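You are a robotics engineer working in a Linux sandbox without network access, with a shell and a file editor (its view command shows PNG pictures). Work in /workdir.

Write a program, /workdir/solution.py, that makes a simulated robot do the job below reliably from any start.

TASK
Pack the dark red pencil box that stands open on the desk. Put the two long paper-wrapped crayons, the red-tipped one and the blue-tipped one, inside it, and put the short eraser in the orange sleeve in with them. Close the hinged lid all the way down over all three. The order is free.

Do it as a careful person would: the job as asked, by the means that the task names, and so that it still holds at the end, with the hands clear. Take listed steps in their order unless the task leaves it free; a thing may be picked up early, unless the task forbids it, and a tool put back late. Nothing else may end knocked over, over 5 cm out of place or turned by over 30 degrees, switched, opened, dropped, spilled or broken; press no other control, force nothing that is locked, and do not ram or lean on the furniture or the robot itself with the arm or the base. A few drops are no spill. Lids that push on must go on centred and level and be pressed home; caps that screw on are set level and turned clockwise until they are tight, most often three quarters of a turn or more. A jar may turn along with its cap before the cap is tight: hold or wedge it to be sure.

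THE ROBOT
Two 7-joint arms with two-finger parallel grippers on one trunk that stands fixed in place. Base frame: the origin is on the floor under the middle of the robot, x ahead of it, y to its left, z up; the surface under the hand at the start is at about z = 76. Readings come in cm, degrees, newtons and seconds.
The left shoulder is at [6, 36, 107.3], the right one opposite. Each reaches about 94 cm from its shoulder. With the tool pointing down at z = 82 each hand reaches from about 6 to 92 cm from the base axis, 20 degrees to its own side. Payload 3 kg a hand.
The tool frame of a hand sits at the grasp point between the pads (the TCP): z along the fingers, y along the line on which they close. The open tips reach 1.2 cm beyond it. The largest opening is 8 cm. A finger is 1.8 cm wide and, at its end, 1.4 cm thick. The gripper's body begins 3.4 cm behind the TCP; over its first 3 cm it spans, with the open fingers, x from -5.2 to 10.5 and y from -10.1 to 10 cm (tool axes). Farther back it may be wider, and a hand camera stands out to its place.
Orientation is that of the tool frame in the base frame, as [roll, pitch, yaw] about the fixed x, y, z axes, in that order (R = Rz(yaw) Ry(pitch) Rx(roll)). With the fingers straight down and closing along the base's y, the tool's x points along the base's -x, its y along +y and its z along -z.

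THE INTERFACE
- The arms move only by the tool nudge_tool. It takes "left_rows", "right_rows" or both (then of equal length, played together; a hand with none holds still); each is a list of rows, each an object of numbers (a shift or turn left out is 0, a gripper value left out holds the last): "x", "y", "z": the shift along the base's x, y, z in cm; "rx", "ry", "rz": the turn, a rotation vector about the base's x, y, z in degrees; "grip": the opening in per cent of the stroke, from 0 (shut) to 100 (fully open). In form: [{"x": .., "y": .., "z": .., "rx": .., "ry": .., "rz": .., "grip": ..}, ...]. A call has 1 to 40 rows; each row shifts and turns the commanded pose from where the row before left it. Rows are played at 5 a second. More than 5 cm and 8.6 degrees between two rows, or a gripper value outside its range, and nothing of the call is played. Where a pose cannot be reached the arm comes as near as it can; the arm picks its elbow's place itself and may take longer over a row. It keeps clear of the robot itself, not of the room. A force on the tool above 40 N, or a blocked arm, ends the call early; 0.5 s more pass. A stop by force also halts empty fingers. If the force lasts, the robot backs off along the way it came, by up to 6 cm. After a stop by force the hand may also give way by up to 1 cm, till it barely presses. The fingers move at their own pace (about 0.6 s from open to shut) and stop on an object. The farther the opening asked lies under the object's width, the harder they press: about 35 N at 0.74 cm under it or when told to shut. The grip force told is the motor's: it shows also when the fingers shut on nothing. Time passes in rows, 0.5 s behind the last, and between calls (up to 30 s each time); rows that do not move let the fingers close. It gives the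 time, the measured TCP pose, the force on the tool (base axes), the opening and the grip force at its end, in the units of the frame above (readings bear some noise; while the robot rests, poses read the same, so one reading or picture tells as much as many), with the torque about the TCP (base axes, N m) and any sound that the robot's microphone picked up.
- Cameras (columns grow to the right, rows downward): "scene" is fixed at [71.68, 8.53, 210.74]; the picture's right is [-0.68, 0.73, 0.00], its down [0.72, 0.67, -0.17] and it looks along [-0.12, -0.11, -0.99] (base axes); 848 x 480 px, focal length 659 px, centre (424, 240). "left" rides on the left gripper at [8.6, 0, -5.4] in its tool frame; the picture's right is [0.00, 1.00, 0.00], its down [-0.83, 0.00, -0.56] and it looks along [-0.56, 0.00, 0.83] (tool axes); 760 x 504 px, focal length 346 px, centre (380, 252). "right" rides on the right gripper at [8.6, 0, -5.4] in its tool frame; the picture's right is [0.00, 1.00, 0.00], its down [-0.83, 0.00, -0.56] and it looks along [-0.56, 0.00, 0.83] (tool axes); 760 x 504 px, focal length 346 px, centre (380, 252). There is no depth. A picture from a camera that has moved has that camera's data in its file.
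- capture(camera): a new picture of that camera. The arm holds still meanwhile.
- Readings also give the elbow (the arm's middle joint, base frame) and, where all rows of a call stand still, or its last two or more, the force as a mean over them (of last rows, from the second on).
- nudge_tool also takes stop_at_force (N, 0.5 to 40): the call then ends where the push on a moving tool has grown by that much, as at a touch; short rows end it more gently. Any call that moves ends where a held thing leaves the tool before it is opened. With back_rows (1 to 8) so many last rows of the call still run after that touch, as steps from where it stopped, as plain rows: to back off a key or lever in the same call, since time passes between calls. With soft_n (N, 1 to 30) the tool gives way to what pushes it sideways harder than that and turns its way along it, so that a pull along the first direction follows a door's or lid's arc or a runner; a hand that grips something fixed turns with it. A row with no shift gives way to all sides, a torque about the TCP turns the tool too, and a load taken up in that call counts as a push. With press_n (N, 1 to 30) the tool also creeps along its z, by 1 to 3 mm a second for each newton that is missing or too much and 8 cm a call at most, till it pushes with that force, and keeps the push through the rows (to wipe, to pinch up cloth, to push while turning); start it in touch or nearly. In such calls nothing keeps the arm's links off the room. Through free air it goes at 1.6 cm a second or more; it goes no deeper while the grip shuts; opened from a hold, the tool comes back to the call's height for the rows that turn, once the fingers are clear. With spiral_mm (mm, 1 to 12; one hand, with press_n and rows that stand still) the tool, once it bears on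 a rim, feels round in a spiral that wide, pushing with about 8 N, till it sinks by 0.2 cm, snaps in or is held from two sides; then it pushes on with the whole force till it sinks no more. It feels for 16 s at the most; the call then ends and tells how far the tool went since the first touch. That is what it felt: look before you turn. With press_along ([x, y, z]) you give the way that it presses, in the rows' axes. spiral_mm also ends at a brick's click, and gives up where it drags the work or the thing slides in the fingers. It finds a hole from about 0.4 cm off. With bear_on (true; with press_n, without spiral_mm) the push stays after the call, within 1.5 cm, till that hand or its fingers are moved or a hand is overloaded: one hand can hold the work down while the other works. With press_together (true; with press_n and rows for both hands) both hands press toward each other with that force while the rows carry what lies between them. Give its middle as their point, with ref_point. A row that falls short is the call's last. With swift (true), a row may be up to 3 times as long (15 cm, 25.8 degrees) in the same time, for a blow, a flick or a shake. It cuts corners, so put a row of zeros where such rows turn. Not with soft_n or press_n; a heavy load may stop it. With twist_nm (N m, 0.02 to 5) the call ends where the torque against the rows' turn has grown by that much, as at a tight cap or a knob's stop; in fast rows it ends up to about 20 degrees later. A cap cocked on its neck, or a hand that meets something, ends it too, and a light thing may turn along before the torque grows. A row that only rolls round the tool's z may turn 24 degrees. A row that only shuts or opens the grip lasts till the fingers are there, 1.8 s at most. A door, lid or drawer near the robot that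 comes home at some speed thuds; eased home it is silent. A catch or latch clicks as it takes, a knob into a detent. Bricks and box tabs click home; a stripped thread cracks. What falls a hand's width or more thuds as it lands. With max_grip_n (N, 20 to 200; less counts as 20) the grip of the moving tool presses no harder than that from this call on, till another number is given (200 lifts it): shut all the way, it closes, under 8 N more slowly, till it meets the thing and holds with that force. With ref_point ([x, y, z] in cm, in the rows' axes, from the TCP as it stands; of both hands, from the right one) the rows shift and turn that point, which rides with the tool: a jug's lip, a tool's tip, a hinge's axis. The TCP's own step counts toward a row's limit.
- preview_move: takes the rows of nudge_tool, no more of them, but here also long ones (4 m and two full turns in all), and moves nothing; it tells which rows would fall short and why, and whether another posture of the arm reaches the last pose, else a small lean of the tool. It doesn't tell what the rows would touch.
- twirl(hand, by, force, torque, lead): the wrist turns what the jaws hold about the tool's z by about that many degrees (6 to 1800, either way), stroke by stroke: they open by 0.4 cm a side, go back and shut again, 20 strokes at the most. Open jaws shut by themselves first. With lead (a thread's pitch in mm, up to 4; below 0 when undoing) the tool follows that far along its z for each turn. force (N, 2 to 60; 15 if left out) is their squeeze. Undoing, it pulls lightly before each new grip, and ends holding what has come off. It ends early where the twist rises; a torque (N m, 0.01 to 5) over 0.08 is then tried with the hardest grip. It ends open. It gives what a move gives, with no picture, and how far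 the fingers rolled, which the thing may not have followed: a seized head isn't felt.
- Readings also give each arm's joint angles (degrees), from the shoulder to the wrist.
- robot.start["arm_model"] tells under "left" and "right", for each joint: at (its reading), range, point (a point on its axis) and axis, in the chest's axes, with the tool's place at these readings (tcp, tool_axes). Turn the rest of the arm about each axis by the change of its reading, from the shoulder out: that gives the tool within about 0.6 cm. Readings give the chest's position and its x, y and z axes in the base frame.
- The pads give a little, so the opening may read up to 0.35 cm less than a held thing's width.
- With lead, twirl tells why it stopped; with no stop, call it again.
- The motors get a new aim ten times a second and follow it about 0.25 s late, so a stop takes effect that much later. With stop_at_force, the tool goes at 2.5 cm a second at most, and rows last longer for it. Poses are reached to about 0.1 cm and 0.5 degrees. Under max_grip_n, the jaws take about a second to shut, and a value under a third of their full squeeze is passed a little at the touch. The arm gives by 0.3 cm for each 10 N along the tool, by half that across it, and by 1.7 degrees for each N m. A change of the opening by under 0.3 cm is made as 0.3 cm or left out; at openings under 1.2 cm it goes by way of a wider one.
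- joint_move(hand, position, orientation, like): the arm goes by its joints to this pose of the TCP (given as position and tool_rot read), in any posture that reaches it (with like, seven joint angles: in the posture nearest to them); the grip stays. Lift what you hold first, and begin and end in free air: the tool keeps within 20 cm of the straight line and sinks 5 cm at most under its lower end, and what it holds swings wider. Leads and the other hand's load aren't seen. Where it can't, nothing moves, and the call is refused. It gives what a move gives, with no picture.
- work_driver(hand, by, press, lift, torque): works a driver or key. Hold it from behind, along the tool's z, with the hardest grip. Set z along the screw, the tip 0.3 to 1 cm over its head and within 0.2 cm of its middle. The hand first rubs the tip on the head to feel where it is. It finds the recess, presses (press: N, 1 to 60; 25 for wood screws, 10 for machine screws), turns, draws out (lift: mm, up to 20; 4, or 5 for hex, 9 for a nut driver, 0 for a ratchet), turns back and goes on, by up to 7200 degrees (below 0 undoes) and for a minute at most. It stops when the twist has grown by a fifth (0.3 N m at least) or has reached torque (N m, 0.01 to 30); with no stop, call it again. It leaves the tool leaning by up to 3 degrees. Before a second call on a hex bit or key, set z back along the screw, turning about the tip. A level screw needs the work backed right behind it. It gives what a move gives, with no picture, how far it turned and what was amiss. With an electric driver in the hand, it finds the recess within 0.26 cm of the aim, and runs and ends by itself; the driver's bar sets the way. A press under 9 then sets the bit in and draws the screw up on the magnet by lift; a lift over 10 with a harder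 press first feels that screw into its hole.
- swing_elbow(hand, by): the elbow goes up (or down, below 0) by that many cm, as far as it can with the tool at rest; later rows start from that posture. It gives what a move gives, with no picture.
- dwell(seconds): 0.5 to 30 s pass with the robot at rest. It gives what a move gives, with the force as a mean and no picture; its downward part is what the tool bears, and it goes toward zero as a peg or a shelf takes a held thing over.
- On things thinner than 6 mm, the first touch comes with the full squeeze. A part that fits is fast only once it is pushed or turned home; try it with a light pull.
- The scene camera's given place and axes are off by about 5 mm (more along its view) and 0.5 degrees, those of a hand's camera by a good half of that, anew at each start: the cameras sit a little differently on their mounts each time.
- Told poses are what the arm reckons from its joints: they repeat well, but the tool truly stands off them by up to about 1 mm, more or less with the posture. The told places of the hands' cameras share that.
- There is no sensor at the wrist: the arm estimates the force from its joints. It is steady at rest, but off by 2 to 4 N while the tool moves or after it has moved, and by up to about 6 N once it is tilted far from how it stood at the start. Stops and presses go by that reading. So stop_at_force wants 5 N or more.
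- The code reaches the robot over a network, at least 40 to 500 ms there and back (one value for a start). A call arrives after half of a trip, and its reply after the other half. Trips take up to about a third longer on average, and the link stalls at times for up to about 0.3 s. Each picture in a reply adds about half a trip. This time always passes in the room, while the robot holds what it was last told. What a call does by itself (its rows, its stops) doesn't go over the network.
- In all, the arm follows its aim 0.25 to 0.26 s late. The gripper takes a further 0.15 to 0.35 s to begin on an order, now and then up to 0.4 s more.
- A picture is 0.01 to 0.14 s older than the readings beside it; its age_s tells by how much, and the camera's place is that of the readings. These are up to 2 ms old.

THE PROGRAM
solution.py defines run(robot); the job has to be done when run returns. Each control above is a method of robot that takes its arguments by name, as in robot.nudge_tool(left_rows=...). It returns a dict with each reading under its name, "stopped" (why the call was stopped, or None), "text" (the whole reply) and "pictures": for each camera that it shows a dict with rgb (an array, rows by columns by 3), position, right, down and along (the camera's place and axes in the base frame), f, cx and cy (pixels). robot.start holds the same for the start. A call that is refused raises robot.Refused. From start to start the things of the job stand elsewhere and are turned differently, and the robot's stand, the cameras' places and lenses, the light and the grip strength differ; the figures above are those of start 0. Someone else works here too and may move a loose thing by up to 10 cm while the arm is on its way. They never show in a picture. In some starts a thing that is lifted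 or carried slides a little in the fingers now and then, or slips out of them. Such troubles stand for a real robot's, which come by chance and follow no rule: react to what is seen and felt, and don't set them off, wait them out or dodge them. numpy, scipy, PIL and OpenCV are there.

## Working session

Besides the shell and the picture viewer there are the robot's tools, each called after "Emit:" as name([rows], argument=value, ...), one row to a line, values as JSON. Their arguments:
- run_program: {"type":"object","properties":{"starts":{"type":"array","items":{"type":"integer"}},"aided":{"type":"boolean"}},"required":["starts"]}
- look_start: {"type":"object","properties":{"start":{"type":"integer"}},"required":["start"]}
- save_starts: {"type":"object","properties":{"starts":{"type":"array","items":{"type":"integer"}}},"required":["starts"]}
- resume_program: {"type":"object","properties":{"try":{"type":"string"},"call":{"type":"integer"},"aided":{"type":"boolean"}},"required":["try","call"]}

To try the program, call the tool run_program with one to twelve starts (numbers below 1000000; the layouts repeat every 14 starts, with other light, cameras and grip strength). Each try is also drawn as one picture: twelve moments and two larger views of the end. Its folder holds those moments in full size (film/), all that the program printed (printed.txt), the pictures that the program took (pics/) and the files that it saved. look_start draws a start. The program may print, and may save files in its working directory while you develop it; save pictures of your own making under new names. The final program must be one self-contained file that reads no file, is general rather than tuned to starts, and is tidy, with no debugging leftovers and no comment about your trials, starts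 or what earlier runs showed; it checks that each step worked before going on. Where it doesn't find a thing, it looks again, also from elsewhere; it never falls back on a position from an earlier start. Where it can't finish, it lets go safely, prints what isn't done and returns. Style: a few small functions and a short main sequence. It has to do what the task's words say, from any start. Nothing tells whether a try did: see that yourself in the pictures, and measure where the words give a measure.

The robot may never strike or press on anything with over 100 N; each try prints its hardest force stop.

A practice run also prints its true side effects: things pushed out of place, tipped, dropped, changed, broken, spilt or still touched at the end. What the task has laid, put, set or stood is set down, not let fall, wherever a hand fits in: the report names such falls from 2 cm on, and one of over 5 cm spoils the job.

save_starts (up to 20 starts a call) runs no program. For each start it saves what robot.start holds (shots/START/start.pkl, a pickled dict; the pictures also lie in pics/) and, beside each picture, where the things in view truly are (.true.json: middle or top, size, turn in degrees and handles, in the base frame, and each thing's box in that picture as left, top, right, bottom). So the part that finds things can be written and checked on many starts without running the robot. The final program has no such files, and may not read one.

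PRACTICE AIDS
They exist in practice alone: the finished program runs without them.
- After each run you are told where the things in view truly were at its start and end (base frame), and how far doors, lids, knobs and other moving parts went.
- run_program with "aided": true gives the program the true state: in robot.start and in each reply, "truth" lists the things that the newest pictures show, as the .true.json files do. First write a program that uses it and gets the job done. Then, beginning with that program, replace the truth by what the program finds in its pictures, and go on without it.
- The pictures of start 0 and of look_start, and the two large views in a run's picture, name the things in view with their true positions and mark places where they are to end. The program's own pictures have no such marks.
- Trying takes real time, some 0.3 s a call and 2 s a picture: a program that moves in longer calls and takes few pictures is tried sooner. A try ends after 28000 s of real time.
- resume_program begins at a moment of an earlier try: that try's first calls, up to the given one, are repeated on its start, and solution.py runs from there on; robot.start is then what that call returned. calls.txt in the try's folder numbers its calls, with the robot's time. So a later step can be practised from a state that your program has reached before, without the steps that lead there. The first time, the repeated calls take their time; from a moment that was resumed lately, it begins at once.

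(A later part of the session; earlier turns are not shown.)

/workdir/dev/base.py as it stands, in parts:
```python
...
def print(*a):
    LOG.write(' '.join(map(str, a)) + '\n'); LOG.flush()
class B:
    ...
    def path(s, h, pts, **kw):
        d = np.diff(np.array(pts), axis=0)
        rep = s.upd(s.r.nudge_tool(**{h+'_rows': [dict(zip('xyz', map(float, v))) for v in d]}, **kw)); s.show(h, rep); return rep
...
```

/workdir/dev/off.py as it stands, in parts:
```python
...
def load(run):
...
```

Emit:
run_program(starts=[1412,2024,3055,48151,56789,604,7001,818181,9090,100100,11235,424243])

```text
start 1412: the program ran to its end; ended at 621 s after 260 calls; force stops 0; side effects: none; picture: runs/026_start1412/film.png
truly, at the start (base frame, cm): crayon middle [47.2, 26.8, 76.4], turned -106.0 degrees; pencil box middle [62.4, -19.2, 77.7], turned -88.0 degrees; crayon middle [61.9, 15.2, 76.4], turned -151.0 degrees; eraser middle [65.5, -42.9, 76.6], turned -101.0 degrees; pencil box lid middle [70.2, -19.0, 84.7], turned to 100.0 degrees (shut 0.0, open 100.0); hole press lever middle [76.6, -41.0, 89.5], turned to -0.0 degrees (shut 0.0, open 30.0); chipboard scrap middle [80.1, 23.9, 76.1], turned -105.0 degrees; ink pad middle [79.0, 33.0, 76.8], turned -90.0 degrees; chipboard scrap middle [73.2, -32.9, 76.1], turned -20.0 degrees; hole press pin middle [81.5, -41.0, 83.0], slid to -0.0 (shut 0.0, open 2.2); chipboard scrap middle [74.0, -20.1, 76.1], turned -65.0 degrees; chipboard scrap middle [86.6, 25.3, 76.1], turned -40.0 degrees
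truly, at the end (base frame, cm): pencil box middle [62.3, -19.4, 77.7], turned -89.0 degrees; pencil box lid middle [62.3, -19.4, 80.6], turned to -0.0 degrees (shut 0.0, open 100.0); hole press lever middle [76.6, -41.0, 89.5], turned to -0.0 degrees (shut 0.0, open 30.0); embosser crank middle [74.3, -69.0, 87.2], turned to 0.0 degrees (shut 0.0, open 720.0); hole press pin middle [81.5, -41.0, 83.0], slid to -0.0 (shut 0.0, open 2.2); rubber stamp middle [75.0, 44.0, 77.4], turned -90.0 degrees; wooden plaque middle [76.5, 56.0, 76.6], turned -87.0 degrees; embosser bed middle [82.5, -62.8, 79.8], slid to 0.0 (shut 0.0, open 12.0); rubber stamp middle [80.5, 44.0, 77.4], turned -85.0 degrees; hole press middle [80.3, -41.0, 81.0], turned -90.0 degrees; embosser roller middle [82.5, -69.0, 82.0], turned to -0.0 degrees (shut 0.0, open 360.0); sanding block middle [76.0, 70.0, 77.5], turned 0.0 degrees; chipboard scrap middle [73.2, -32.9, 76.1], turned -20.0 degrees; ink pad middle [79.0, 33.0, 76.8], turned -90.0 degrees; embossing press middle [82.5, -69.0, 81.1], turned -90.0 degrees; paint dauber middle [88.5, 56.0, 80.1], turned -90.0 degrees
truly, parts that move: pencil box lid turns from 0 (shut) to 100 (open) degrees: 100 at the start, -0 to 100 on the way, -0 at the end; hole press lever turns from 0 (shut) to 30 (open) degrees: -0 at the start, -0 to -0 on the way, -0 at the end; hole press pin slides from 0 (shut) to 22 (open) mm: -0 at the start, -0 to -0 on the way, -0 at the end; embosser crank turns from 0 (shut) to 720 (open) degrees: 0 at the start, 0 to 0 on the way, 0 at the end; embosser bed slides from 0 (shut) to 120 (open) mm: 0 at the start, 0 to 0 on the way, 0 at the end; embosser roller turns from 0 (shut) to 360 (open) degrees: -0 at the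 start, -0 to -0 on the way, -0 at the end; middle desk drawer slides from 0 (shut) to 320 (open) mm: 0 at the start, 0 to 0 on the way, 0 at the end; right desk drawer slides from 0 (shut) to 320 (open) mm: 0 at the start, 0 to 0 on the way, 0 at the end
Setback: the red crayon is not between the fingers
Setback: the right hand did not get where it was sent (stopped in row 6 (right hand): the held thing left the tool; the commanded pose is now the measured one)
Setback: the right hand did not get where it was sent (stopped in row 4 (right hand): the held thing left the tool; the commanded pose is now the measured one)
Done: both crayons and the eraser are in the box, and its lid is shut.

start 2024: the program ran to its end; ended at 487 s after 207 calls; force stops 0; side effects: none; picture: runs/026_start2024/film.png
truly, at the start (base frame, cm): crayon middle [54.4, 44.6, 76.4], turned 56.0 degrees; pencil box middle [59.6, 6.8, 77.7], turned 179.0 degrees; crayon middle [49.1, 23.8, 76.4], turned 117.0 degrees; eraser middle [64.2, -33.4, 76.6], turned -143.0 degrees; pencil box lid middle [59.4, -1.0, 84.7], turned to 100.0 degrees (shut 0.0, open 100.0); hole press lever middle [76.6, -36.0, 89.5], turned to -0.0 degrees (shut 0.0, open 30.0); chipboard scrap middle [74.0, -15.1, 76.1], turned -65.0 degrees; chipboard scrap middle [73.2, -27.9, 76.1], turned -20.0 degrees; hole press pin middle [81.5, -36.0, 83.0], slid to -0.0 (shut 0.0, open 2.2); self-adhesive rose middle [82.0, -23.0, 76.6], turned -16.0 degrees; waxed backing card middle [83.0, -20.7, 76.0], turned -98.0 degrees; self-adhesive rose middle [84.0, -18.5, 76.6], turned -53.0 degrees; hole press middle [80.3, -36.0, 81.0], turned -90.0 degrees; ink pad middle [79.0, 38.0, 76.8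], turned -90.0 degrees; chipboard scrap middle [93.1, -26.4, 76.1], turned -130.0 degrees
truly, at the end (base frame, cm): pencil box middle [59.8, 6.8, 77.7], turned -180.0 degrees; pencil box lid middle [59.8, 6.8, 80.6], turned to -0.0 degrees (shut 0.0, open 100.0); embosser crank middle [74.3, -64.0, 87.2], turned to 0.0 degrees (shut 0.0, open 720.0); hole press lever middle [76.6, -36.0, 89.5], turned to -0.0 degrees (shut 0.0, open 30.0); rubber stamp middle [75.0, 49.0, 77.4], turned -90.0 degrees; embosser roller middle [82.5, -64.0, 82.0], turned to -0.0 degrees (shut 0.0, open 360.0); hole press pin middle [81.5, -36.0, 83.0], slid to -0.0 (shut 0.0, open 2.2); embosser bed middle [82.5, -57.8, 79.8], slid to 0.0 (shut 0.0, open 12.0); wooden plaque middle [76.5, 61.0, 76.6], turned -87.0 degrees; rubber stamp middle [80.5, 49.0, 77.4], turned -85.0 degrees; ink pad middle [79.0, 38.0, 76.8], turned -90.0 degrees; embossing press middle [82.5, -64.0, 81.1], turned -90.0 degrees; hole press middle [80.3, -36.0, 81.0], turned -90.0 degrees; sanding block middle [76.0, 75.0, 77.5], turned 0.0 degrees; paint dauber middle [88.5, 61.0, 80.1], turned -90.0 degrees; chipboard scrap middle [73.2, -27.9, 76.1], turned -20.0 degrees
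truly, parts that move: pencil box lid turns from 0 (shut) to 100 (open) degrees: 100 at the start, -0 to 100 on the way, -0 at the end; hole press lever turns from 0 (shut) to 30 (open) degrees: -0 at the start, -0 to -0 on the way, -0 at the end; hole press pin slides from 0 (shut) to 22 (open) mm: -0 at the start, -0 to -0 on the way, -0 at the end; roller yoke slides from 0 (shut) to 3 (open) mm: -0 at the start, -0 to -0 on the way, -0 at the end; embosser bed slides from 0 (shut) to 120 (open) mm: 0 at the start, 0 to 0 on the way, 0 at the end; embosser roller turns from 0 (shut) to 360 (open) degrees: -0 at the start, -0 to -0 on the way, -0 at the end; embosser crank turns from 0 (shut) to 720 (open) degrees: 0 at the start, 0 to 0 on the way, 0 at the end; middle desk drawer slides from 0 (shut) to 320 (open) mm: 0 at the start, 0 to 0 on the way, 0 at the end
Setback: the left hand did not get where it was sent (stopped in row 6 (left hand): the held thing left the tool; the commanded pose is now the measured one)
Done: both crayons and the eraser are in the box, and its lid is shut.

start 3055: the program ran to its end; ended at 368 s after 180 calls; force stops 0; side effects: none; picture: runs/026_start3055/film.png
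truly, at the start (base frame, cm): crayon middle [65.7, 36.7, 76.4], turned -118.0 degrees; pencil box middle [54.3, 1.2, 77.7], turned 165.0 degrees; crayon middle [64.8, 25.1, 76.4], turned -47.0 degrees; eraser middle [57.3, -11.8, 76.6], turned -81.0 degrees; pencil box lid middle [52.2, -6.3, 84.7], turned to 100.0 degrees (shut 0.0, open 100.0); hole press lever middle [76.6, -41.0, 89.5], turned to -0.0 degrees (shut 0.0, open 30.0); chipboard scrap middle [74.0, -20.1, 76.1], turned -65.0 degrees; chipboard scrap middle [73.2, -32.9, 76.1], turned -20.0 degrees; hole press pin middle [81.5, -41.0, 83.0], slid to -0.0 (shut 0.0, open 2.2); self-adhesive rose middle [82.0, -28.0, 76.6], turned -16.0 degrees; self-adhesive rose middle [84.0, -23.5, 76.6], turned -53.0 degrees; waxed backing card middle [83.0, -25.7, 76.0], turned -98.0 degrees; rubber stamp middle [75.0, 44.0, 77.4], turned -90.0 degrees; ink pad middle [79.0, 33.0, 76.8], turned -90.0 degrees; hole press middle [80.3, -41.0, 81.0], turned -90.0 degrees; sequin pot lid middle [89.3, -4.8, 77.8], turned -90.0 degrees
truly, at the end (base frame, cm): pencil box lid middle [54.3, 1.0, 80.6], turned to -0.0 degrees (shut 0.0, open 100.0); hole press lever middle [76.6, -41.0, 89.5], turned to -0.0 degrees (shut 0.0, open 30.0); hole press pin middle [81.5, -41.0, 83.0], slid to -0.0 (shut 0.0, open 2.2); rubber stamp middle [75.0, 44.0, 77.4], turned -90.0 degrees; wooden plaque middle [76.5, 56.0, 76.6], turned -87.0 degrees; embosser bed middle [82.5, -62.8, 79.8], slid to 0.0 (shut 0.0, open 12.0); rubber stamp middle [80.5, 44.0, 77.4], turned -85.0 degrees; embosser roller middle [82.5, -69.0, 82.0], turned to -0.0 degrees (shut 0.0, open 360.0); hole press middle [80.3, -41.0, 81.0], turned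 -90.0 degrees; sanding block middle [76.0, 70.0, 77.5], turned 0.0 degrees; chipboard scrap middle [73.2, -32.9, 76.1], turned -20.0 degrees; ink pad middle [79.0, 33.0, 76.8], turned -90.0 degrees; embossing press middle [82.5, -69.0, 81.1], turned -90.0 degrees; paint dauber middle [88.5, 56.0, 80.1], turned -90.0 degrees
truly, parts that move: pencil box lid turns from 0 (shut) to 100 (open) degrees: 100 at the start, -0 to 100 on the way, -0 at the end; hole press lever turns from 0 (shut) to 30 (open) degrees: -0 at the start, -0 to -0 on the way, -0 at the end; hole press pin slides from 0 (shut) to 22 (open) mm: -0 at the start, -0 to -0 on the way, -0 at the end; embosser bed slides from 0 (shut) to 120 (open) mm: 0 at the start, 0 to 0 on the way, 0 at the end; embosser roller turns from 0 (shut) to 360 (open) degrees: -0 at the start, -0 to -0 on the way, -0 at the end; embosser crank turns from 0 (shut) to 720 (open) degrees: 0 at the start, 0 to 0 on the way, 0 at the end; middle desk drawer slides from 0 (shut) to 320 (open) mm: 0 at the start, 0 to 0 on the way, 0 at the end; roller yoke slides from 0 (shut) to 3 (open) mm: -0 at the start, -0 to -0 on the way, -0 at the end
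Done: both crayons and the eraser are in the box, and its lid is shut.

start 48151: the program ran to its end; ended at 510 s after 238 calls; force stops 0; side effects: none; picture: runs/026_start48151/film.png
truly, at the start (base frame, cm): crayon middle [68.4, 34.2, 76.4], turned -78.0 degrees; pencil box middle [57.2, -3.1, 77.7], turned -40.0 degrees; crayon middle [59.9, 21.7, 76.4], turned -43.0 degrees; eraser middle [53.5, -27.6, 76.6], turned 155.0 degrees; pencil box lid middle [62.2, 2.9, 84.7], turned to 100.0 degrees (shut 0.0, open 100.0); chipboard scrap middle [79.0, -25.1, 76.1], turned -65.0 degrees; hole press lever middle [81.6, -46.0, 89.5], turned to -0.0 degrees (shut 0.0, open 30.0); chipboard scrap middle [78.2, -38.0, 76.1], turned -20.0 degrees; self-adhesive rose middle [89.0, -28.5, 76.6], turned -53.0 degrees; self-adhesive rose middle [87.0, -33.0, 76.6], turned -16.0 degrees; waxed backing card middle [88.0, -30.8, 76.0], turned -98.0 degrees; middle desk drawer middle [68.1, -5.0, 65.3], slid to 0.0 (shut 0.0, open 32.0); pink craft mat middle [90.8, -5.0, 76.1], turned -103.0 degrees; hole press pin middle [86.5, -46.0, 83.0], slid to -0.0 (shut 0.0, open 2.2); sequin pot lid middle [94.3, -9.9, 77.8], turned -90.0 degrees; sequin pot middle [94.3, -9.9, 76.9], turned -90.0 degrees
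truly, at the end (base frame, cm): pencil box middle [57.4, -3.2, 77.7], turned -40.0 degrees; pencil box lid middle [57.4, -3.2, 80.6], turned to -0.0 degrees (shut 0.0, open 100.0); hole press lever middle [81.6, -46.0, 89.5], turned to -0.0 degrees (shut 0.0, open 30.0); embosser crank middle [79.3, -74.0, 87.2], turned to 0.0 degrees (shut 0.0, open 720.0); hole press pin middle [86.5, -46.0, 83.0], slid to -0.0 (shut 0.0, open 2.2); wooden plaque middle [81.5, 51.0, 76.6], turned -87.0 degrees; rubber stamp middle [80.0, 39.0, 77.4], turned -90.0 degrees; sanding block middle [81.0, 65.0, 77.5], turned 0.0 degrees; chipboard scrap middle [78.2, -38.0, 76.1], turned -20.0 degrees; hole press middle [85.2, -46.0, 81.0], turned -90.0 degrees; rubber stamp middle [85.5, 39.0, 77.4], turned -85.0 degrees; embosser bed middle [87.5, -67.8, 79.8], slid to 0.0 (shut 0.0, open 12.0)
truly, parts that move: pencil box lid turns from 0 (shut) to 100 (open) degrees: 100 at the start, -0 to 100 on the way, -0 at the end; hole press lever turns from 0 (shut) to 30 (open) degrees: -0 at the start, -0 to -0 on the way, -0 at the end; middle desk drawer slides from 0 (shut) to 320 (open) mm: 0 at the start, 0 to 0 on the way, 0 at the end; hole press pin slides from 0 (shut) to 22 (open) mm: -0 at the start, -0 to -0 on the way, -0 at the end; embosser bed slides from 0 (shut) to 120 (open) mm: 0 at the start, 0 to 0 on the way, 0 at the end; embosser crank turns from 0 (shut) to 720 (open) degrees: 0 at the start, 0 to 0 on the way, 0 at the end; left desk drawer slides from 0 (shut) to 320 (open) mm: 0 at the start, 0 to 0 on the way, 0 at the end; embosser roller turns from 0 (shut) to 360 (open) degrees: -0 at the start, -0 to -0 on the way, -0 at the end
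Setback: the blue crayon is no longer where it was
Setback: the box is no longer where it was
Done: both crayons and the eraser are in the box, and its lid is shut.

start 56789: the program ran to its end; ended at 418 s after 179 calls; force stops 0; side effects: none; picture: runs/026_start56789/film.png
truly, at the start (base frame, cm): crayon middle [68.4, 34.2, 76.4], turned -78.0 degrees; pencil box middle [57.2, -3.1, 77.7], turned -40.0 degrees; crayon middle [59.9, 21.7, 76.4], turned -43.0 degrees; eraser middle [53.5, -27.6, 76.6], turned 155.0 degrees; pencil box lid middle [62.2, 2.9, 84.7], turned to 100.0 degrees (shut 0.0, open 100.0); ink pad middle [84.0, 28.0, 76.8], turned -90.0 degrees; rubber stamp middle [80.0, 39.0, 77.4], turned -90.0 degrees; chipboard scrap middle [85.1, 18.9, 76.1], turned -105.0 degrees; chipboard scrap middle [79.0, -25.1, 76.1], turned -65.0 degrees; rubber stamp middle [85.5, 39.0, 77.4], turned -85.0 degrees; chipboard scrap middle [78.2, -38.0, 76.1], turned -20.0 degrees; chipboard scrap middle [91.6, 20.3, 76.1], turned -40.0 degrees
truly, at the end (base frame, cm): pencil box middle [57.4, -3.0, 77.7], turned -40.0 degrees; pencil box lid middle [57.4, -3.1, 80.6], turned to -0.0 degrees (shut 0.0, open 100.0); hole press lever middle [81.6, -46.0, 89.5], turned to -0.0 degrees (shut 0.0, open 30.0); embosser crank middle [79.3, -74.0, 87.2], turned to 0.0 degrees (shut 0.0, open 720.0); hole press pin middle [86.5, -46.0, 83.0], slid to -0.0 (shut 0.0, open 2.2); wooden plaque middle [81.5, 51.0, 76.6], turned -87.0 degrees; rubber stamp middle [80.0, 39.0, 77.4], turned -90.0 degrees; sanding block middle [81.0, 65.0, 77.5], turned 0.0 degrees; chipboard scrap middle [78.2, -38.0, 76.1], turned -20.0 degrees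; hole press middle [85.2, -46.0, 81.0], turned -90.0 degrees; rubber stamp middle [85.5, 39.0, 77.4], turned -85.0 degrees; embosser bed middle [87.5, -67.8, 79.8], slid to 0.0 (shut 0.0, open 12.0)
truly, parts that move: pencil box lid turns from 0 (shut) to 100 (open) degrees: 100 at the start, -0 to 100 on the way, -0 at the end; embosser bed slides from 0 (shut) to 120 (open) mm: 0 at the start, 0 to 0 on the way, 0 at the end; roller yoke slides from 0 (shut) to 3 (open) mm: -0 at the start, -0 to -0 on the way, -0 at the end; embosser roller turns from 0 (shut) to 360 (open) degrees: -0 at the start, -0 to -0 on the way, -0 at the end; hole press lever turns from 0 (shut) to 30 (open) degrees: -0 at the start, -0 to -0 on the way, -0 at the end; hole press pin slides from 0 (shut) to 22 (open) mm: -0 at the start, -0 to -0 on the way, -0 at the end; embosser crank turns from 0 (shut) to 720 (open) degrees: 0 at the start, 0 to 0 on the way, 0 at the end; middle desk drawer slides from 0 (shut) to 320 (open) mm: 0 at the start, 0 to 0 on the way, 0 at the end
Done: both crayons and the eraser are in the box, and its lid is shut.

start 604: the program ran to its end; ended at 644 s after 304 calls; force stops 0; side effects: none; picture: runs/026_start604/film.png
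truly, at the start (base frame, cm): crayon middle [59.8, 8.4, 76.4], turned 110.0 degrees; pencil box middle [69.6, -8.8, 77.7], turned 83.0 degrees; crayon middle [51.8, 33.8, 76.4], turned -108.0 degrees; eraser middle [57.8, -13.1, 76.6], turned 157.0 degrees; pencil box lid middle [61.9, -7.9, 84.7], turned to 100.0 degrees (shut 0.0, open 100.0); hole press lever middle [81.6, -36.0, 89.5], turned to -0.0 degrees (shut 0.0, open 30.0); chipboard scrap middle [78.2, -28.0, 76.1], turned -20.0 degrees; hole press pin middle [86.5, -36.0, 83.0], slid to -0.0 (shut 0.0, open 2.2); chipboard scrap middle [79.0, -15.1, 76.1], turned -65.0 degrees; hole press middle [85.2, -36.0, 81.0], turned -90.0 degrees; ink pad middle [84.0, 38.0, 76.8], turned -90.0 degrees; chipboard scrap middle [85.1, 28.9, 76.1], turned -105.0 degrees; self-adhesive rose middle [87.0, -23.0, 76.6], turned -16.0 degrees; waxed backing card middle [88.0, -20.8, 76.0], turned -98.0 degrees; rubber stamp middle [80.0, 49.0, 77.4], turned -90.0 degrees; self-adhesive rose middle [89.0, -18.5, 76.6], turned -53.0 degrees
truly, at the end (base frame, cm): pencil box middle [73.6, -8.1, 77.7], turned 109.0 degrees; pencil box lid middle [73.6, -8.1, 80.6], turned to -0.0 degrees (shut 0.0, open 100.0); embosser crank middle [79.3, -64.0, 87.2], turned to 0.0 degrees (shut 0.0, open 720.0); hole press lever middle [81.6, -36.0, 89.5], turned to -0.0 degrees (shut 0.0, open 30.0); rubber stamp middle [80.0, 49.0, 77.4], turned -90.0 degrees; wooden plaque middle [81.5, 61.0, 76.6], turned -87.0 degrees; embosser roller middle [87.5, -64.0, 82.0], turned to -0.0 degrees (shut 0.0, open 360.0); hole press pin middle [86.5, -36.0, 83.0], slid to -0.0 (shut 0.0, open 2.2); embosser bed middle [87.5, -57.8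, 79.8], slid to 0.0 (shut 0.0, open 12.0); rubber stamp middle [85.5, 49.0, 77.4], turned -85.0 degrees; ink pad middle [84.0, 38.0, 76.8], turned -90.0 degrees; embossing press middle [87.5, -64.0, 81.1], turned -90.0 degrees; hole press middle [85.2, -36.0, 81.0], turned -90.0 degrees; sanding block middle [81.0, 75.0, 77.5], turned 0.0 degrees
truly, parts that move: pencil box lid turns from 0 (shut) to 100 (open) degrees: 100 at the start, 0 to 100 on the way, -0 at the end; hole press lever turns from 0 (shut) to 30 (open) degrees: -0 at the start, -0 to -0 on the way, -0 at the end; hole press pin slides from 0 (shut) to 22 (open) mm: -0 at the start, -0 to -0 on the way, -0 at the end; embosser crank turns from 0 (shut) to 720 (open) degrees: 0 at the start, 0 to 0 on the way, 0 at the end; embosser bed slides from 0 (shut) to 120 (open) mm: 0 at the start, 0 to 0 on the way, 0 at the end; embosser roller turns from 0 (shut) to 360 (open) degrees: -0 at the start, -0 to -0 on the way, -0 at the end; middle desk drawer slides from 0 (shut) to 320 (open) mm: 0 at the start, 0 to 0 on the way, 0 at the end; left desk drawer slides from 0 (shut) to 320 (open) mm: 0 at the start, 0 to 0 on the way, 0 at the end
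Setback: the right hand did not get where it was sent (stopped in row 5 (right hand): the held thing left the tool; the commanded pose is now the measured one)
Setback: the red crayon is no longer where it was
Setback: the blue crayon is no longer where it was
Setback: the blue crayon is not between the fingers
Done: both crayons and the eraser are in the box, and its lid is shut.

start 7001: the program ran to its end; ended at 403 s after 178 calls; force stops 0; side effects: none; picture: runs/026_start7001/film.png
truly, at the start (base frame, cm): crayon middle [59.8, 29.5, 76.4], turned 29.0 degrees; pencil box middle [50.0, -1.0, 77.7], turned 7.0 degrees; crayon middle [47.6, 20.0, 76.4], turned -178.0 degrees; eraser middle [43.2, -15.1, 76.6], turned 85.0 degrees; pencil box lid middle [49.1, 6.7, 84.7], turned to 100.0 degrees (shut 0.0, open 100.0); hole press lever middle [71.6, -36.0, 89.5], turned to -0.0 degrees (shut 0.0, open 30.0); chipboard scrap middle [69.0, -15.1, 76.1], turned -65.0 degrees; chipboard scrap middle [68.2, -28.0, 76.1], turned -20.0 degrees; hole press pin middle [76.5, -36.0, 83.0], slid to -0.0 (shut 0.0, open 2.2); self-adhesive rose middle [77.0, -23.0, 76.6], turned -16.0 degrees; waxed backing card middle [78.0, -20.8, 76.0], turned -98.0 degrees; self-adhesive rose middle [79.0, -18.5, 76.6], turned -53.0 degrees; hole press middle [75.2, -36.0, 81.0], turned -90.0 degrees
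truly, at the end (base frame, cm): pencil box lid middle [50.1, -1.0, 80.6], turned to -0.0 degrees (shut 0.0, open 100.0); embosser crank middle [69.3, -64.0, 87.2], turned to 0.0 degrees (shut 0.0, open 720.0); hole press lever middle [71.6, -36.0, 89.5], turned to -0.0 degrees (shut 0.0, open 30.0); rubber stamp middle [70.0, 49.0, 77.4], turned -90.0 degrees; embosser roller middle [77.5, -64.0, 82.0], turned to -0.0 degrees (shut 0.0, open 360.0); embosser bed middle [77.5, -57.8, 79.8], slid to 0.0 (shut 0.0, open 12.0); hole press pin middle [76.5, -36.0, 83.0], slid to -0.0 (shut 0.0, open 2.2); rubber stamp middle [75.5, 49.0, 77.4], turned -85.0 degrees; wooden plaque middle [71.5, 61.0, 76.6], turned -87.0 degrees; embossing press middle [77.5, -64.0, 81.1], turned -90.0 degrees; ink pad middle [74.0, 38.0, 76.8], turned -90.0 degrees; hole press middle [75.2, -36.0, 81.0], turned -90.0 degrees; paint dauber middle [83.5, 61.0, 80.1], turned -90.0 degrees; sanding block middle [71.0, 75.0, 77.5], turned 0.0 degrees; chipboard scrap middle [68.2, -28.0, 76.1], turned -20.0 degrees; paint palette middle [86.0, 52.0, 76.5], turned -90.0 degrees
truly, parts that move: pencil box lid turns from 0 (shut) to 100 (open) degrees: 100 at the start, -0 to 100 on the way, -0 at the end; hole press lever turns from 0 (shut) to 30 (open) degrees: -0 at the start, -0 to -0 on the way, -0 at the end; hole press pin slides from 0 (shut) to 22 (open) mm: -0 at the start, -0 to -0 on the way, -0 at the end; embosser crank turns from 0 (shut) to 720 (open) degrees: 0 at the start, 0 to 0 on the way, 0 at the end; embosser bed slides from 0 (shut) to 120 (open) mm: 0 at the start, 0 to 0 on the way, 0 at the end; embosser roller turns from 0 (shut) to 360 (open) degrees: -0 at the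 start, -0 to -0 on the way, -0 at the end; glue gun switch slides from 0 (shut) to 8 (open) mm: 0 at the start, 0 to 0 on the way, 0 at the end; middle desk drawer slides from 0 (shut) to 320 (open) mm: 0 at the start, 0 to 0 on the way, 0 at the end
Done: both crayons and the eraser are in the box, and its lid is shut.

start 818181: the program ran to its end; ended at 372 s after 180 calls; force stops 0; side effects: none; picture: runs/026_start818181/film.png
truly, at the start (base frame, cm): crayon middle [67.5, 19.5, 76.4], turned -66.0 degrees; pencil box middle [60.8, -4.3, 77.7], turned -8.0 degrees; crayon middle [63.5, 32.7, 76.4], turned 79.0 degrees; eraser middle [54.3, -34.8, 76.6], turned 97.0 degrees; pencil box lid middle [61.9, 3.4, 84.7], turned to 100.0 degrees (shut 0.0, open 100.0); ink pad middle [84.0, 33.0, 76.8], turned -90.0 degrees; chipboard scrap middle [85.1, 23.9, 76.1], turned -105.0 degrees; rubber stamp middle [80.0, 44.0, 77.4], turned -90.0 degrees; chipboard scrap middle [91.6, 25.3, 76.1], turned -40.0 degrees; rubber stamp middle [85.5, 44.0, 77.4], turned -85.0 degrees; pink craft mat middle [90.8, 0.0, 76.1], turned -103.0 degrees; chipboard card middle [97.5, 33.5, 76.1], turned -94.0 degrees; chipboard scrap middle [79.0, -20.1, 76.1], turned -65.0 degrees
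truly, at the end (base frame, cm): pencil box middle [60.9, -4.3, 77.7], turned -8.0 degrees; pencil box lid middle [60.9, -4.3, 80.6], turned to -0.0 degrees (shut 0.0, open 100.0); hole press lever middle [81.6, -41.0, 89.5], turned to -0.0 degrees (shut 0.0, open 30.0); embosser crank middle [79.3, -69.0, 87.2], turned to 0.0 degrees (shut 0.0, open 720.0); rubber stamp middle [80.0, 44.0, 77.4], turned -90.0 degrees; hole press pin middle [86.5, -41.0, 83.0], slid to -0.0 (shut 0.0, open 2.2); wooden plaque middle [81.5, 56.0, 76.6], turned -87.0 degrees; rubber stamp middle [85.5, 44.0, 77.4], turned -85.0 degrees; embosser bed middle [87.5, -62.8, 79.8], slid to 0.0 (shut 0.0, open 12.0); sanding block middle [81.0, 70.0, 77.5], turned 0.0 degrees; hole press middle [85.3, -41.0, 81.0], turned -90.0 degrees; embosser roller middle [87.5, -69.0, 82.0], turned to -0.0 degrees (shut 0.0, open 360.0); chipboard scrap middle [78.2, -32.9, 76.1], turned -20.0 degrees; ink pad middle [84.0, 33.0, 76.8], turned -90.0 degrees
truly, parts that move: pencil box lid turns from 0 (shut) to 100 (open) degrees: 100 at the start, -0 to 100 on the way, -0 at the end; embosser crank turns from 0 (shut) to 720 (open) degrees: 0 at the start, 0 to 0 on the way, 0 at the end; roller yoke slides from 0 (shut) to 3 (open) mm: -0 at the start, -0 to -0 on the way, -0 at the end; embosser bed slides from 0 (shut) to 120 (open) mm: 0 at the start, 0 to 0 on the way, 0 at the end; embosser roller turns from 0 (shut) to 360 (open) degrees: -0 at the start, -0 to -0 on the way, -0 at the end; hole press lever turns from 0 (shut) to 30 (open) degrees: -0 at the start, -0 to -0 on the way, -0 at the end; hole press pin slides from 0 (shut) to 22 (open) mm: -0 at the start, -0 to -0 on the way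, -0 at the end; middle desk drawer slides from 0 (shut) to 320 (open) mm: 0 at the start, 0 to 0 on the way, 0 at the end
Done: both crayons and the eraser are in the box, and its lid is shut.

start 9090: the program ran to its end; ended at 392 s after 181 calls; force stops 0; side effects: none; picture: runs/026_start9090/film.png
truly, at the start (base frame, cm): crayon middle [49.8, 33.3, 76.4], turned -73.0 degrees; pencil box middle [60.4, 0.4, 77.7], turned -105.0 degrees; crayon middle [49.9, 5.6, 76.4], turned -87.0 degrees; eraser middle [62.6, -36.9, 76.6], turned -138.0 degrees; pencil box lid middle [67.9, -1.6, 84.7], turned to 100.0 degrees (shut 0.0, open 100.0); hole press lever middle [76.6, -41.0, 89.5], turned to -0.0 degrees (shut 0.0, open 30.0); chipboard scrap middle [73.2, -32.9, 76.1], turned -20.0 degrees; chipboard scrap middle [74.0, -20.1, 76.1], turned -65.0 degrees; chipboard scrap middle [80.1, 23.9, 76.1], turned -105.0 degrees; ink pad middle [79.0, 33.0, 76.8], turned -90.0 degrees; hole press pin middle [81.5, -41.0, 83.0], slid to -0.0 (shut 0.0, open 2.2); self-adhesive rose middle [82.0, -28.0, 76.6], turned -16.0 degrees; rubber stamp middle [75.0, 44.0, 77.4], turned -90.0 degrees; hole press middle [80.3, -41.0, 81.0], turned -90.0 degrees; waxed backing card middle [83.0, -25.7, 76.0], turned -98.0 degrees; chipboard scrap middle [86.6, 25.3, 76.1], turned -40.0 degrees
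truly, at the end (base frame, cm): pencil box middle [60.3, 0.3, 77.7], turned -105.0 degrees; pencil box lid middle [60.3, 0.3, 80.6], turned to -0.0 degrees (shut 0.0, open 100.0); hole press lever middle [76.6, -41.0, 89.5], turned to -0.0 degrees (shut 0.0, open 30.0); embosser crank middle [74.3, -69.0, 87.2], turned to 0.0 degrees (shut 0.0, open 720.0); hole press pin middle [81.5, -41.0, 83.0], slid to -0.0 (shut 0.0, open 2.2); rubber stamp middle [75.0, 44.0, 77.4], turned -90.0 degrees; wooden plaque middle [76.5, 56.0, 76.6], turned -87.0 degrees; embosser bed middle [82.5, -62.8, 79.8], slid to 0.0 (shut 0.0, open 12.0); rubber stamp middle [80.5, 44.0, 77.4], turned -85.0 degrees; hole press middle [80.3, -41.0, 81.0], turned -90.0 degrees; embosser roller middle [82.5, -69.0, 82.0], turned to -0.0 degrees (shut 0.0, open 360.0); sanding block middle [76.0, 70.0, 77.5], turned 0.0 degrees; chipboard scrap middle [73.2, -32.9, 76.1], turned -20.0 degrees; ink pad middle [79.0, 33.0, 76.8], turned -90.0 degrees; embossing press middle [82.5, -69.0, 81.1], turned -90.0 degrees; paint dauber middle [88.5, 56.0, 80.1], turned -90.0 degrees
truly, parts that move: pencil box lid turns from 0 (shut) to 100 (open) degrees: 100 at the start, -0 to 100 on the way, -0 at the end; hole press lever turns from 0 (shut) to 30 (open) degrees: -0 at the start, -0 to -0 on the way, -0 at the end; hole press pin slides from 0 (shut) to 22 (open) mm: -0 at the start, -0 to -0 on the way, -0 at the end; embosser crank turns from 0 (shut) to 720 (open) degrees: 0 at the start, 0 to 0 on the way, 0 at the end; embosser bed slides from 0 (shut) to 120 (open) mm: 0 at the start, 0 to 0 on the way, 0 at the end; embosser roller turns from 0 (shut) to 360 (open) degrees: -0 at the start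, -0 to -0 on the way, -0 at the end; middle desk drawer slides from 0 (shut) to 320 (open) mm: 0 at the start, 0 to 0 on the way, 0 at the end; left desk drawer slides from 0 (shut) to 320 (open) mm: 0 at the start, 0 to 0 on the way, 0 at the end
Done: both crayons and the eraser are in the box, and its lid is shut.

start 100100: the program ran to its end; ended at 481 s after 227 calls; force stops 0; side effects: none; picture: runs/026_start100100/film.png
truly, at the start (base frame, cm): crayon middle [54.8, 11.3, 76.4], turned -139.0 degrees; pencil box middle [61.6, -5.4, 77.7], turned 166.0 degrees; crayon middle [61.9, 25.7, 76.4], turned 172.0 degrees; eraser middle [55.5, -32.8, 76.6], turned -11.0 degrees; pencil box lid middle [59.8, -13.0, 84.7], turned to 100.0 degrees (shut 0.0, open 100.0); ink pad middle [84.0, 33.0, 76.8], turned -90.0 degrees; chipboard scrap middle [85.1, 23.9, 76.1], turned -105.0 degrees
truly, at the end (base frame, cm): pencil box middle [61.8, -5.4, 77.7], turned 167.0 degrees; pencil box lid middle [61.8, -5.4, 80.6], turned to -0.0 degrees (shut 0.0, open 100.0); hole press lever middle [81.6, -41.0, 89.5], turned to -0.0 degrees (shut 0.0, open 30.0); embosser crank middle [79.3, -69.0, 87.2], turned to 0.0 degrees (shut 0.0, open 720.0); rubber stamp middle [80.0, 44.0, 77.4], turned -90.0 degrees; hole press pin middle [86.5, -41.0, 83.0], slid to -0.0 (shut 0.0, open 2.2); wooden plaque middle [81.5, 56.0, 76.6], turned -87.0 degrees; rubber stamp middle [85.5, 44.0, 77.4], turned -85.0 degrees; embosser bed middle [87.5, -62.8, 79.8], slid to 0.0 (shut 0.0, open 12.0); hole press middle [85.2, -41.0, 81.0], turned -90.0 degrees; sanding block middle [81.0, 70.0, 77.5], turned 0.0 degrees; embosser roller middle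 [87.5, -69.0, 82.0], turned to -0.0 degrees (shut 0.0, open 360.0); chipboard scrap middle [78.2, -33.0, 76.1], turned -20.0 degrees; ink pad middle [84.0, 33.0, 76.8], turned -90.0 degrees; embossing press middle [87.5, -69.0, 81.1], turned -90.0 degrees
truly, parts that move: pencil box lid turns from 0 (shut) to 100 (open) degrees: 100 at the start, -0 to 100 on the way, -0 at the end; hole press lever turns from 0 (shut) to 30 (open) degrees: -0 at the start, -0 to -0 on the way, -0 at the end; embosser crank turns from 0 (shut) to 720 (open) degrees: 0 at the start, 0 to 0 on the way, 0 at the end; hole press pin slides from 0 (shut) to 22 (open) mm: -0 at the start, -0 to -0 on the way, -0 at the end; embosser bed slides from 0 (shut) to 120 (open) mm: 0 at the start, 0 to 0 on the way, 0 at the end; embosser roller turns from 0 (shut) to 360 (open) degrees: -0 at the start, -0 to -0 on the way, -0 at the end; middle desk drawer slides from 0 (shut) to 320 (open) mm: 0 at the start, 0 to 0 on the way, 0 at the end; left desk drawer slides from 0 (shut) to 320 (open) mm: 0 at the start, 0 to 0 on the way, 0 at the end
Setback: the blue crayon is no longer where it was
Setback: the right hand did not get where it was sent (stopped in row 5 (right hand): the held thing left the tool; the commanded pose is now the measured one)
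Done: both crayons and the eraser are in the box, and its lid is shut.

start 11235: the program ran to its end; ended at 495 s after 234 calls; force stops 0; side effects: none; picture: runs/026_start11235/film.png
truly, at the start (base frame, cm): crayon middle [67.5, 19.5, 76.4], turned -66.0 degrees; pencil box middle [60.8, -4.3, 77.7], turned -8.0 degrees; crayon middle [63.5, 32.7, 76.4], turned 79.0 degrees; eraser middle [54.3, -34.8, 76.6], turned 97.0 degrees; pencil box lid middle [61.9, 3.4, 84.7], turned to 100.0 degrees (shut 0.0, open 100.0); ink pad middle [84.0, 33.0, 76.8], turned -90.0 degrees; chipboard scrap middle [85.1, 23.9, 76.1], turned -105.0 degrees; hole press lever middle [81.6, -41.0, 89.5], turned to -0.0 degrees (shut 0.0, open 30.0); chipboard scrap middle [79.0, -20.1, 76.1], turned -65.0 degrees; rubber stamp middle [80.0, 44.0, 77.4], turned -90.0 degrees; chipboard scrap middle [91.6, 25.3, 76.1], turned -40.0 degrees
truly, at the end (base frame, cm): pencil box middle [60.8, -4.3, 77.7], turned -8.0 degrees; pencil box lid middle [60.9, -4.3, 80.6], turned to -0.0 degrees (shut 0.0, open 100.0); hole press lever middle [81.6, -41.0, 89.5], turned to -0.0 degrees (shut 0.0, open 30.0); rubber stamp middle [80.0, 44.0, 77.4], turned -90.0 degrees; hole press pin middle [86.5, -41.0, 83.0], slid to -0.0 (shut 0.0, open 2.2); wooden plaque middle [81.5, 56.0, 76.6], turned -87.0 degrees; rubber stamp middle [85.5, 44.0, 77.4], turned -85.0 degrees; embosser bed middle [87.5, -62.8, 79.8], slid to 0.0 (shut 0.0, open 12.0); sanding block middle [81.0, 70.0, 77.5], turned 0.0 degrees; embosser roller middle [87.5, -69.0, 82.0], turned to -0.0 degrees (shut 0.0, open 360.0); hole press middle [85.3, -41.0, 81.0], turned -90.0 degrees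; chipboard scrap middle [78.2, -32.9, 76.1], turned -20.0 degrees; ink pad middle [84.0, 33.0, 76.8], turned -90.0 degrees
truly, parts that move: pencil box lid turns from 0 (shut) to 100 (open) degrees: 100 at the start, -0 to 100 on the way, -0 at the end; hole press lever turns from 0 (shut) to 30 (open) degrees: -0 at the start, -0 to -0 on the way, -0 at the end; embosser crank turns from 0 (shut) to 720 (open) degrees: 0 at the start, 0 to 0 on the way, 0 at the end; roller yoke slides from 0 (shut) to 3 (open) mm: -0 at the start, -0 to -0 on the way, -0 at the end; embosser bed slides from 0 (shut) to 120 (open) mm: 0 at the start, 0 to 0 on the way, 0 at the end; embosser roller turns from 0 (shut) to 360 (open) degrees: -0 at the start, -0 to -0 on the way, -0 at the end; hole press pin slides from 0 (shut) to 22 (open) mm: -0 at the start, -0 to -0 on the way, -0 at the end; middle desk drawer slides from 0 (shut) to 320 (open) mm: 0 at the start, 0 to 0 on the way, 0 at the end
Setback: the left hand did not get where it was sent (stopped in row 6 (left hand): the held thing left the tool; the commanded pose is now the measured one)
Setback: the right hand did not get where it was sent (stopped in row 3 (right hand): the held thing left the tool; the commanded pose is now the measured one)
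Done: both crayons and the eraser are in the box, and its lid is shut.

start 424243: the program ran to its end; ended at 384 s after 178 calls; force stops 0; side effects: none; picture: runs/026_start424243/film.png
truly, at the start (base frame, cm): crayon middle [59.8, 29.5, 76.4], turned 29.0 degrees; pencil box middle [50.0, -1.0, 77.7], turned 7.0 degrees; crayon middle [47.6, 20.0, 76.4], turned -178.0 degrees; eraser middle [43.2, -15.1, 76.6], turned 85.0 degrees; pencil box lid middle [49.1, 6.7, 84.7], turned to 100.0 degrees (shut 0.0, open 100.0); hole press lever middle [71.6, -36.0, 89.5], turned to -0.0 degrees (shut 0.0, open 30.0); chipboard scrap middle [69.0, -15.1, 76.1], turned -65.0 degrees; hole press pin middle [76.5, -36.0, 83.0], slid to -0.0 (shut 0.0, open 2.2); chipboard scrap middle [68.2, -27.9, 76.1], turned -20.0 degrees; self-adhesive rose middle [77.0, -23.0, 76.6], turned -16.0 degrees; self-adhesive rose middle [79.0, -18.5, 76.6], turned -53.0 degrees; waxed backing card middle [78.0, -20.7, 76.0], turned -98.0 degrees; hole press middle [75.3, -36.0, 81.0], turned -90.0 degrees; sequin pot lid middle [84.3, 0.2, 77.8], turned -90.0 degrees; pink craft mat middle [80.8, 5.0, 76.1], turned -103.0 degrees; chipboard scrap middle [88.1, -26.4, 76.1], turned -130.0 degrees
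truly, at the end (base frame, cm): pencil box middle [50.0, -0.5, 77.7], turned 7.0 degrees; pencil box lid middle [50.0, -0.6, 80.6], turned to -0.0 degrees (shut 0.0, open 100.0); embosser crank middle [69.3, -64.0, 87.2], turned to 0.0 degrees (shut 0.0, open 720.0); hole press lever middle [71.6, -36.0, 89.5], turned to -0.0 degrees (shut 0.0, open 30.0); rubber stamp middle [70.0, 49.0, 77.4], turned -90.0 degrees; embosser roller middle [77.5, -64.0, 82.0], turned to -0.0 degrees (shut 0.0, open 360.0); embosser bed middle [77.5, -57.8, 79.8], slid to 0.0 (shut 0.0, open 12.0); hole press pin middle [76.5, -36.0, 83.0], slid to -0.0 (shut 0.0, open 2.2); rubber stamp middle [75.5, 49.0, 77.4], turned -85.0 degrees; wooden plaque middle [71.5, 61.0, 76.6], turned -87.0 degrees; embossing press middle [77.5, -64.0, 81.1], turned -90.0 degrees; ink pad middle [74.0, 38.0, 76.8], turned -90.0 degrees; hole press middle [75.3, -36.0, 81.0], turned -90.0 degrees; paint dauber middle [83.5, 61.0, 80.1], turned -90.0 degrees; sanding block middle [71.0, 75.0, 77.5], turned 0.0 degrees; chipboard scrap middle [68.2, -27.9, 76.1], turned -20.0 degrees
truly, parts that move: pencil box lid turns from 0 (shut) to 100 (open) degrees: 100 at the start, -0 to 100 on the way, -0 at the end; hole press lever turns from 0 (shut) to 30 (open) degrees: -0 at the start, -0 to -0 on the way, -0 at the end; hole press pin slides from 0 (shut) to 22 (open) mm: -0 at the start, -0 to -0 on the way, -0 at the end; embosser bed slides from 0 (shut) to 120 (open) mm: 0 at the start, 0 to 0 on the way, 0 at the end; embosser roller turns from 0 (shut) to 360 (open) degrees: -0 at the start, -0 to -0 on the way, -0 at the end; glue gun switch slides from 0 (shut) to 8 (open) mm: 0 at the start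, 0 to 0 on the way, 0 at the end; embosser crank turns from 0 (shut) to 720 (open) degrees: 0 at the start, 0 to 0 on the way, 0 at the end; middle desk drawer slides from 0 (shut) to 320 (open) mm: 0 at the start, 0 to 0 on the way, 0 at the end
Done: both crayons and the eraser are in the box, and its lid is shut.
```

```bash
cd /workdir; cat /tmp/t5.py; cat /tmp/t6.py; ls runs/026_start604/pics | head -8; cat > /tmp/t8.py <<'E'
import sys,json,glob,os,numpy as np
run=sys.argv[1]
for j in sorted(glob.glob(f'runs/{run}/pics/*.json'),key=lambda p:int(os.path.basename(p).split('_')[0])):
    if 'true' in j: continue
    d=json.load(open(j))
    if d['position'][2]<105: print(os.path.basename(j),np.round(d['position'],1),np.round(d['along'],2))
E
python3 /tmp/t8.py 026_start604
```

```text
import sys; sys.path.insert(0,'/workdir/dev')
from replay import *
run,a,b=sys.argv[1],int(sys.argv[2]),int(sys.argv[3])
sh=[d for d in shots(run) if a<=d['n']<=b and d['pose'][2]<100]
tiles=[]
for d in sh:
    im=cv2.imread(d['file']); cv2.putText(im,f"{d['n']} {d['cam']} {np.round(d['pose'])}",(5,30),0,.9,(255,255,255),2); tiles.append(cv2.resize(im,None,fx=.6,fy=.6,interpolation=cv2.INTER_AREA))
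while len(tiles)%3: tiles.append(0*tiles[0])
cv2.imwrite('/workdir/pics/sheet.png',np.vstack([np.hstack(tiles[i:i+3]) for i in range(0,len(tiles),3)]))
import sys; sys.path.insert(0,'/workdir/dev')
from replay import *
run=sys.argv[1]
last=None
for g in surveys(run):
    ps=pictures(g); sc=S.Scene(); look=g[-1]['pose'][2]<109
    sc.box=last=S.find_box(ps[:-1] if look else ps,last,True)
    if look: sc.find_items(ps)
    print(g[0]['n'],len(g),np.round(S.astuple(sc.box),1),*[f"{n[:3]}({i.x:.1f},{i.y:.1f},{S.wrap(i.yaw):.0f}) loc{sc.box.local([i.x,i.y,76])[:2]}" for n,i in sc.items.items()],sc.packed)
000_left.json
000_left.png
000_right.json
000_right.png
000_scene.json
000_scene.png
003_left.json
003_left.png
034_right.json [54.8 16.1 94.7] [ 0.32 -0.46 -0.83]
036_right.json [54.9 16.  86.7] [ 0.31 -0.47 -0.83]
039_right.json [54.8 15.9 84.3] [ 0.32 -0.46 -0.83]
069_right.json [53.9 17.2 94.8] [ 0.32 -0.46 -0.83]
071_right.json [54.1 17.1 86.7] [ 0.32 -0.46 -0.83]
074_right.json [54.  17.1 84.3] [ 0.32 -0.46 -0.83]
084_right.json [ 76.8 -18.3  91. ] [-0.44  0.35 -0.83]
086_right.json [ 76.7 -18.4  87.6] [-0.44  0.35 -0.83]
113_left.json [54.4 42.2 94.8] [-0.17 -0.54 -0.83]
116_left.json [54.5 42.1 86.8] [-0.17 -0.53 -0.83]
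118_left.json [54.3 42.1 84.2] [-0.17 -0.54 -0.83]
127_left.json [77.8 -3.8 91.1] [-0.54 -0.17 -0.83]
129_left.json [77.7 -3.7 87.5] [-0.54 -0.17 -0.83]
155_right.json [ 41.8 -10.5  90.6] [ 0.82 -0.11 -0.56]
157_right.json [ 44.9 -11.   83. ] [ 0.83 -0.11 -0.55]
159_right.json [ 45.7 -11.2  80.7] [ 0.82 -0.1  -0.56]
169_right.json [ 80.2 -11.9  87.8] [-0.83 -0.03 -0.56]
171_right.json [ 80.2 -11.8  84.1] [-0.83 -0.03 -0.56]
195_left.json [79.4 -3.2 94.7] [-0.53 -0.18 -0.83]
215_left.json [79.5 -3.1 94.9] [-0.53 -0.17 -0.83]
217_left.json [79.5 -3.2 86.7] [-0.53 -0.17 -0.83]
219_left.json [79.5 -3.2 84.2] [-0.53 -0.17 -0.83]
228_left.json [78.3 -4.7 91.1] [-0.54  0.14 -0.83]
230_left.json [78.4 -4.7 87.5] [-0.55  0.15 -0.82]
254_right.json [80.8 -1.4 92.6] [-0.72  0.07 -0.69]
274_left.json [79.7  4.6 92.6] [-0.65 -0.3  -0.69]
276_left.json [78.1  4.  84.9] [-0.66 -0.3  -0.69]
278_left.json [77.6  3.8 82.4] [-0.66 -0.3  -0.69]
304_left.json [ 77.2  12.8 100.3] [-0.17 -0.79 -0.59]
327_right.json [ 61.5  -7.5 103.4] [ 0.55 -0.11 -0.83]
```

```bash
cd /workdir; python3 /tmp/t6.py 026_start604; python3 /tmp/t5.py 026_start604 113 280
```

```text
3 15 [ 69.5  -8.8  83.8 100. ] era(57.9,-13.2,157) loc[-5.6 11.1] red(59.9,8.1,109) loc[15.7 11.4] blu(51.7,34.0,-108) loc[40.6 22.3] set()
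51 7 [ 69.3  -8.8  83.5 100. ] era(57.8,-13.1,156) loc[-5.6 11. ] red(59.8,8.5,124) loc[16.1 11.4] blu(51.7,33.9,-107) loc[40.4 22.3] set()
96 7 [ 69.3  -8.8  83.5 100. ] era(57.9,-13.1,157) loc[-5.6 10.9] red(67.8,-11.1,141) loc[-2.5  1.2] blu(51.7,33.9,-108) loc[40.4 22.3] {'red crayon'}
139 7 [ 69.2  -8.8  83.5 100. ] era(57.7,-13.1,157) loc[-5.6 10.9] red(67.8,-11.1,141) loc[-2.5  1.2] blu(69.5,-6.3,-163) loc[2.5 0. ] {'blue crayon', 'red crayon'}
180 7 [ 69.3  -8.8  83.5 100. ] red(71.4,-5.8,-163) loc[ 3.2 -1.8] era(68.3,-12.6,1) loc[-3.9  0.6] blu(69.6,-6.2,-161) loc[ 2.6 -0. ] {'blue crayon', 'eraser'}
200 7 [ 69.3  -8.7  83.8 100. ] red(71.3,-5.8,-162) loc[ 3.1 -1.7] era(68.2,-12.7,0) loc[-4.   0.6] blu(69.6,-6.2,-161) loc[ 2.6 -0. ] {'blue crayon', 'eraser'}
239 7 [ 69.3  -8.7  83.8 100. ] red(70.6,-1.4,157) loc[ 7.4 -0.5] blu(68.6,-0.2,145) loc[8.4 1.6] era(68.2,-12.6,1) loc[-4.   0.7] {'eraser', 'red crayon'}
259 7 [ 69.3  -8.7  83.8 100. ] blu(68.7,-0.3,145) loc[8.4 1.5] era(68.2,-12.7,1) loc[-4.   0.6] {'eraser'}
288 7 [ 73.7  -7.7 108.  100. ] era(74.8,-11.8,14) loc[-4.2  0.1] red(74.5,-10.3,167) loc[-2.7  0. ] blu(71.4,-0.7,-160) loc[7.4 0. ] {'blue crayon', 'eraser', 'red crayon'}
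317 6 [ 73.9  -7.8 108.2  53. ] set()
340 6 [ 73.3  -8.1 108.8   0. ] set()
```

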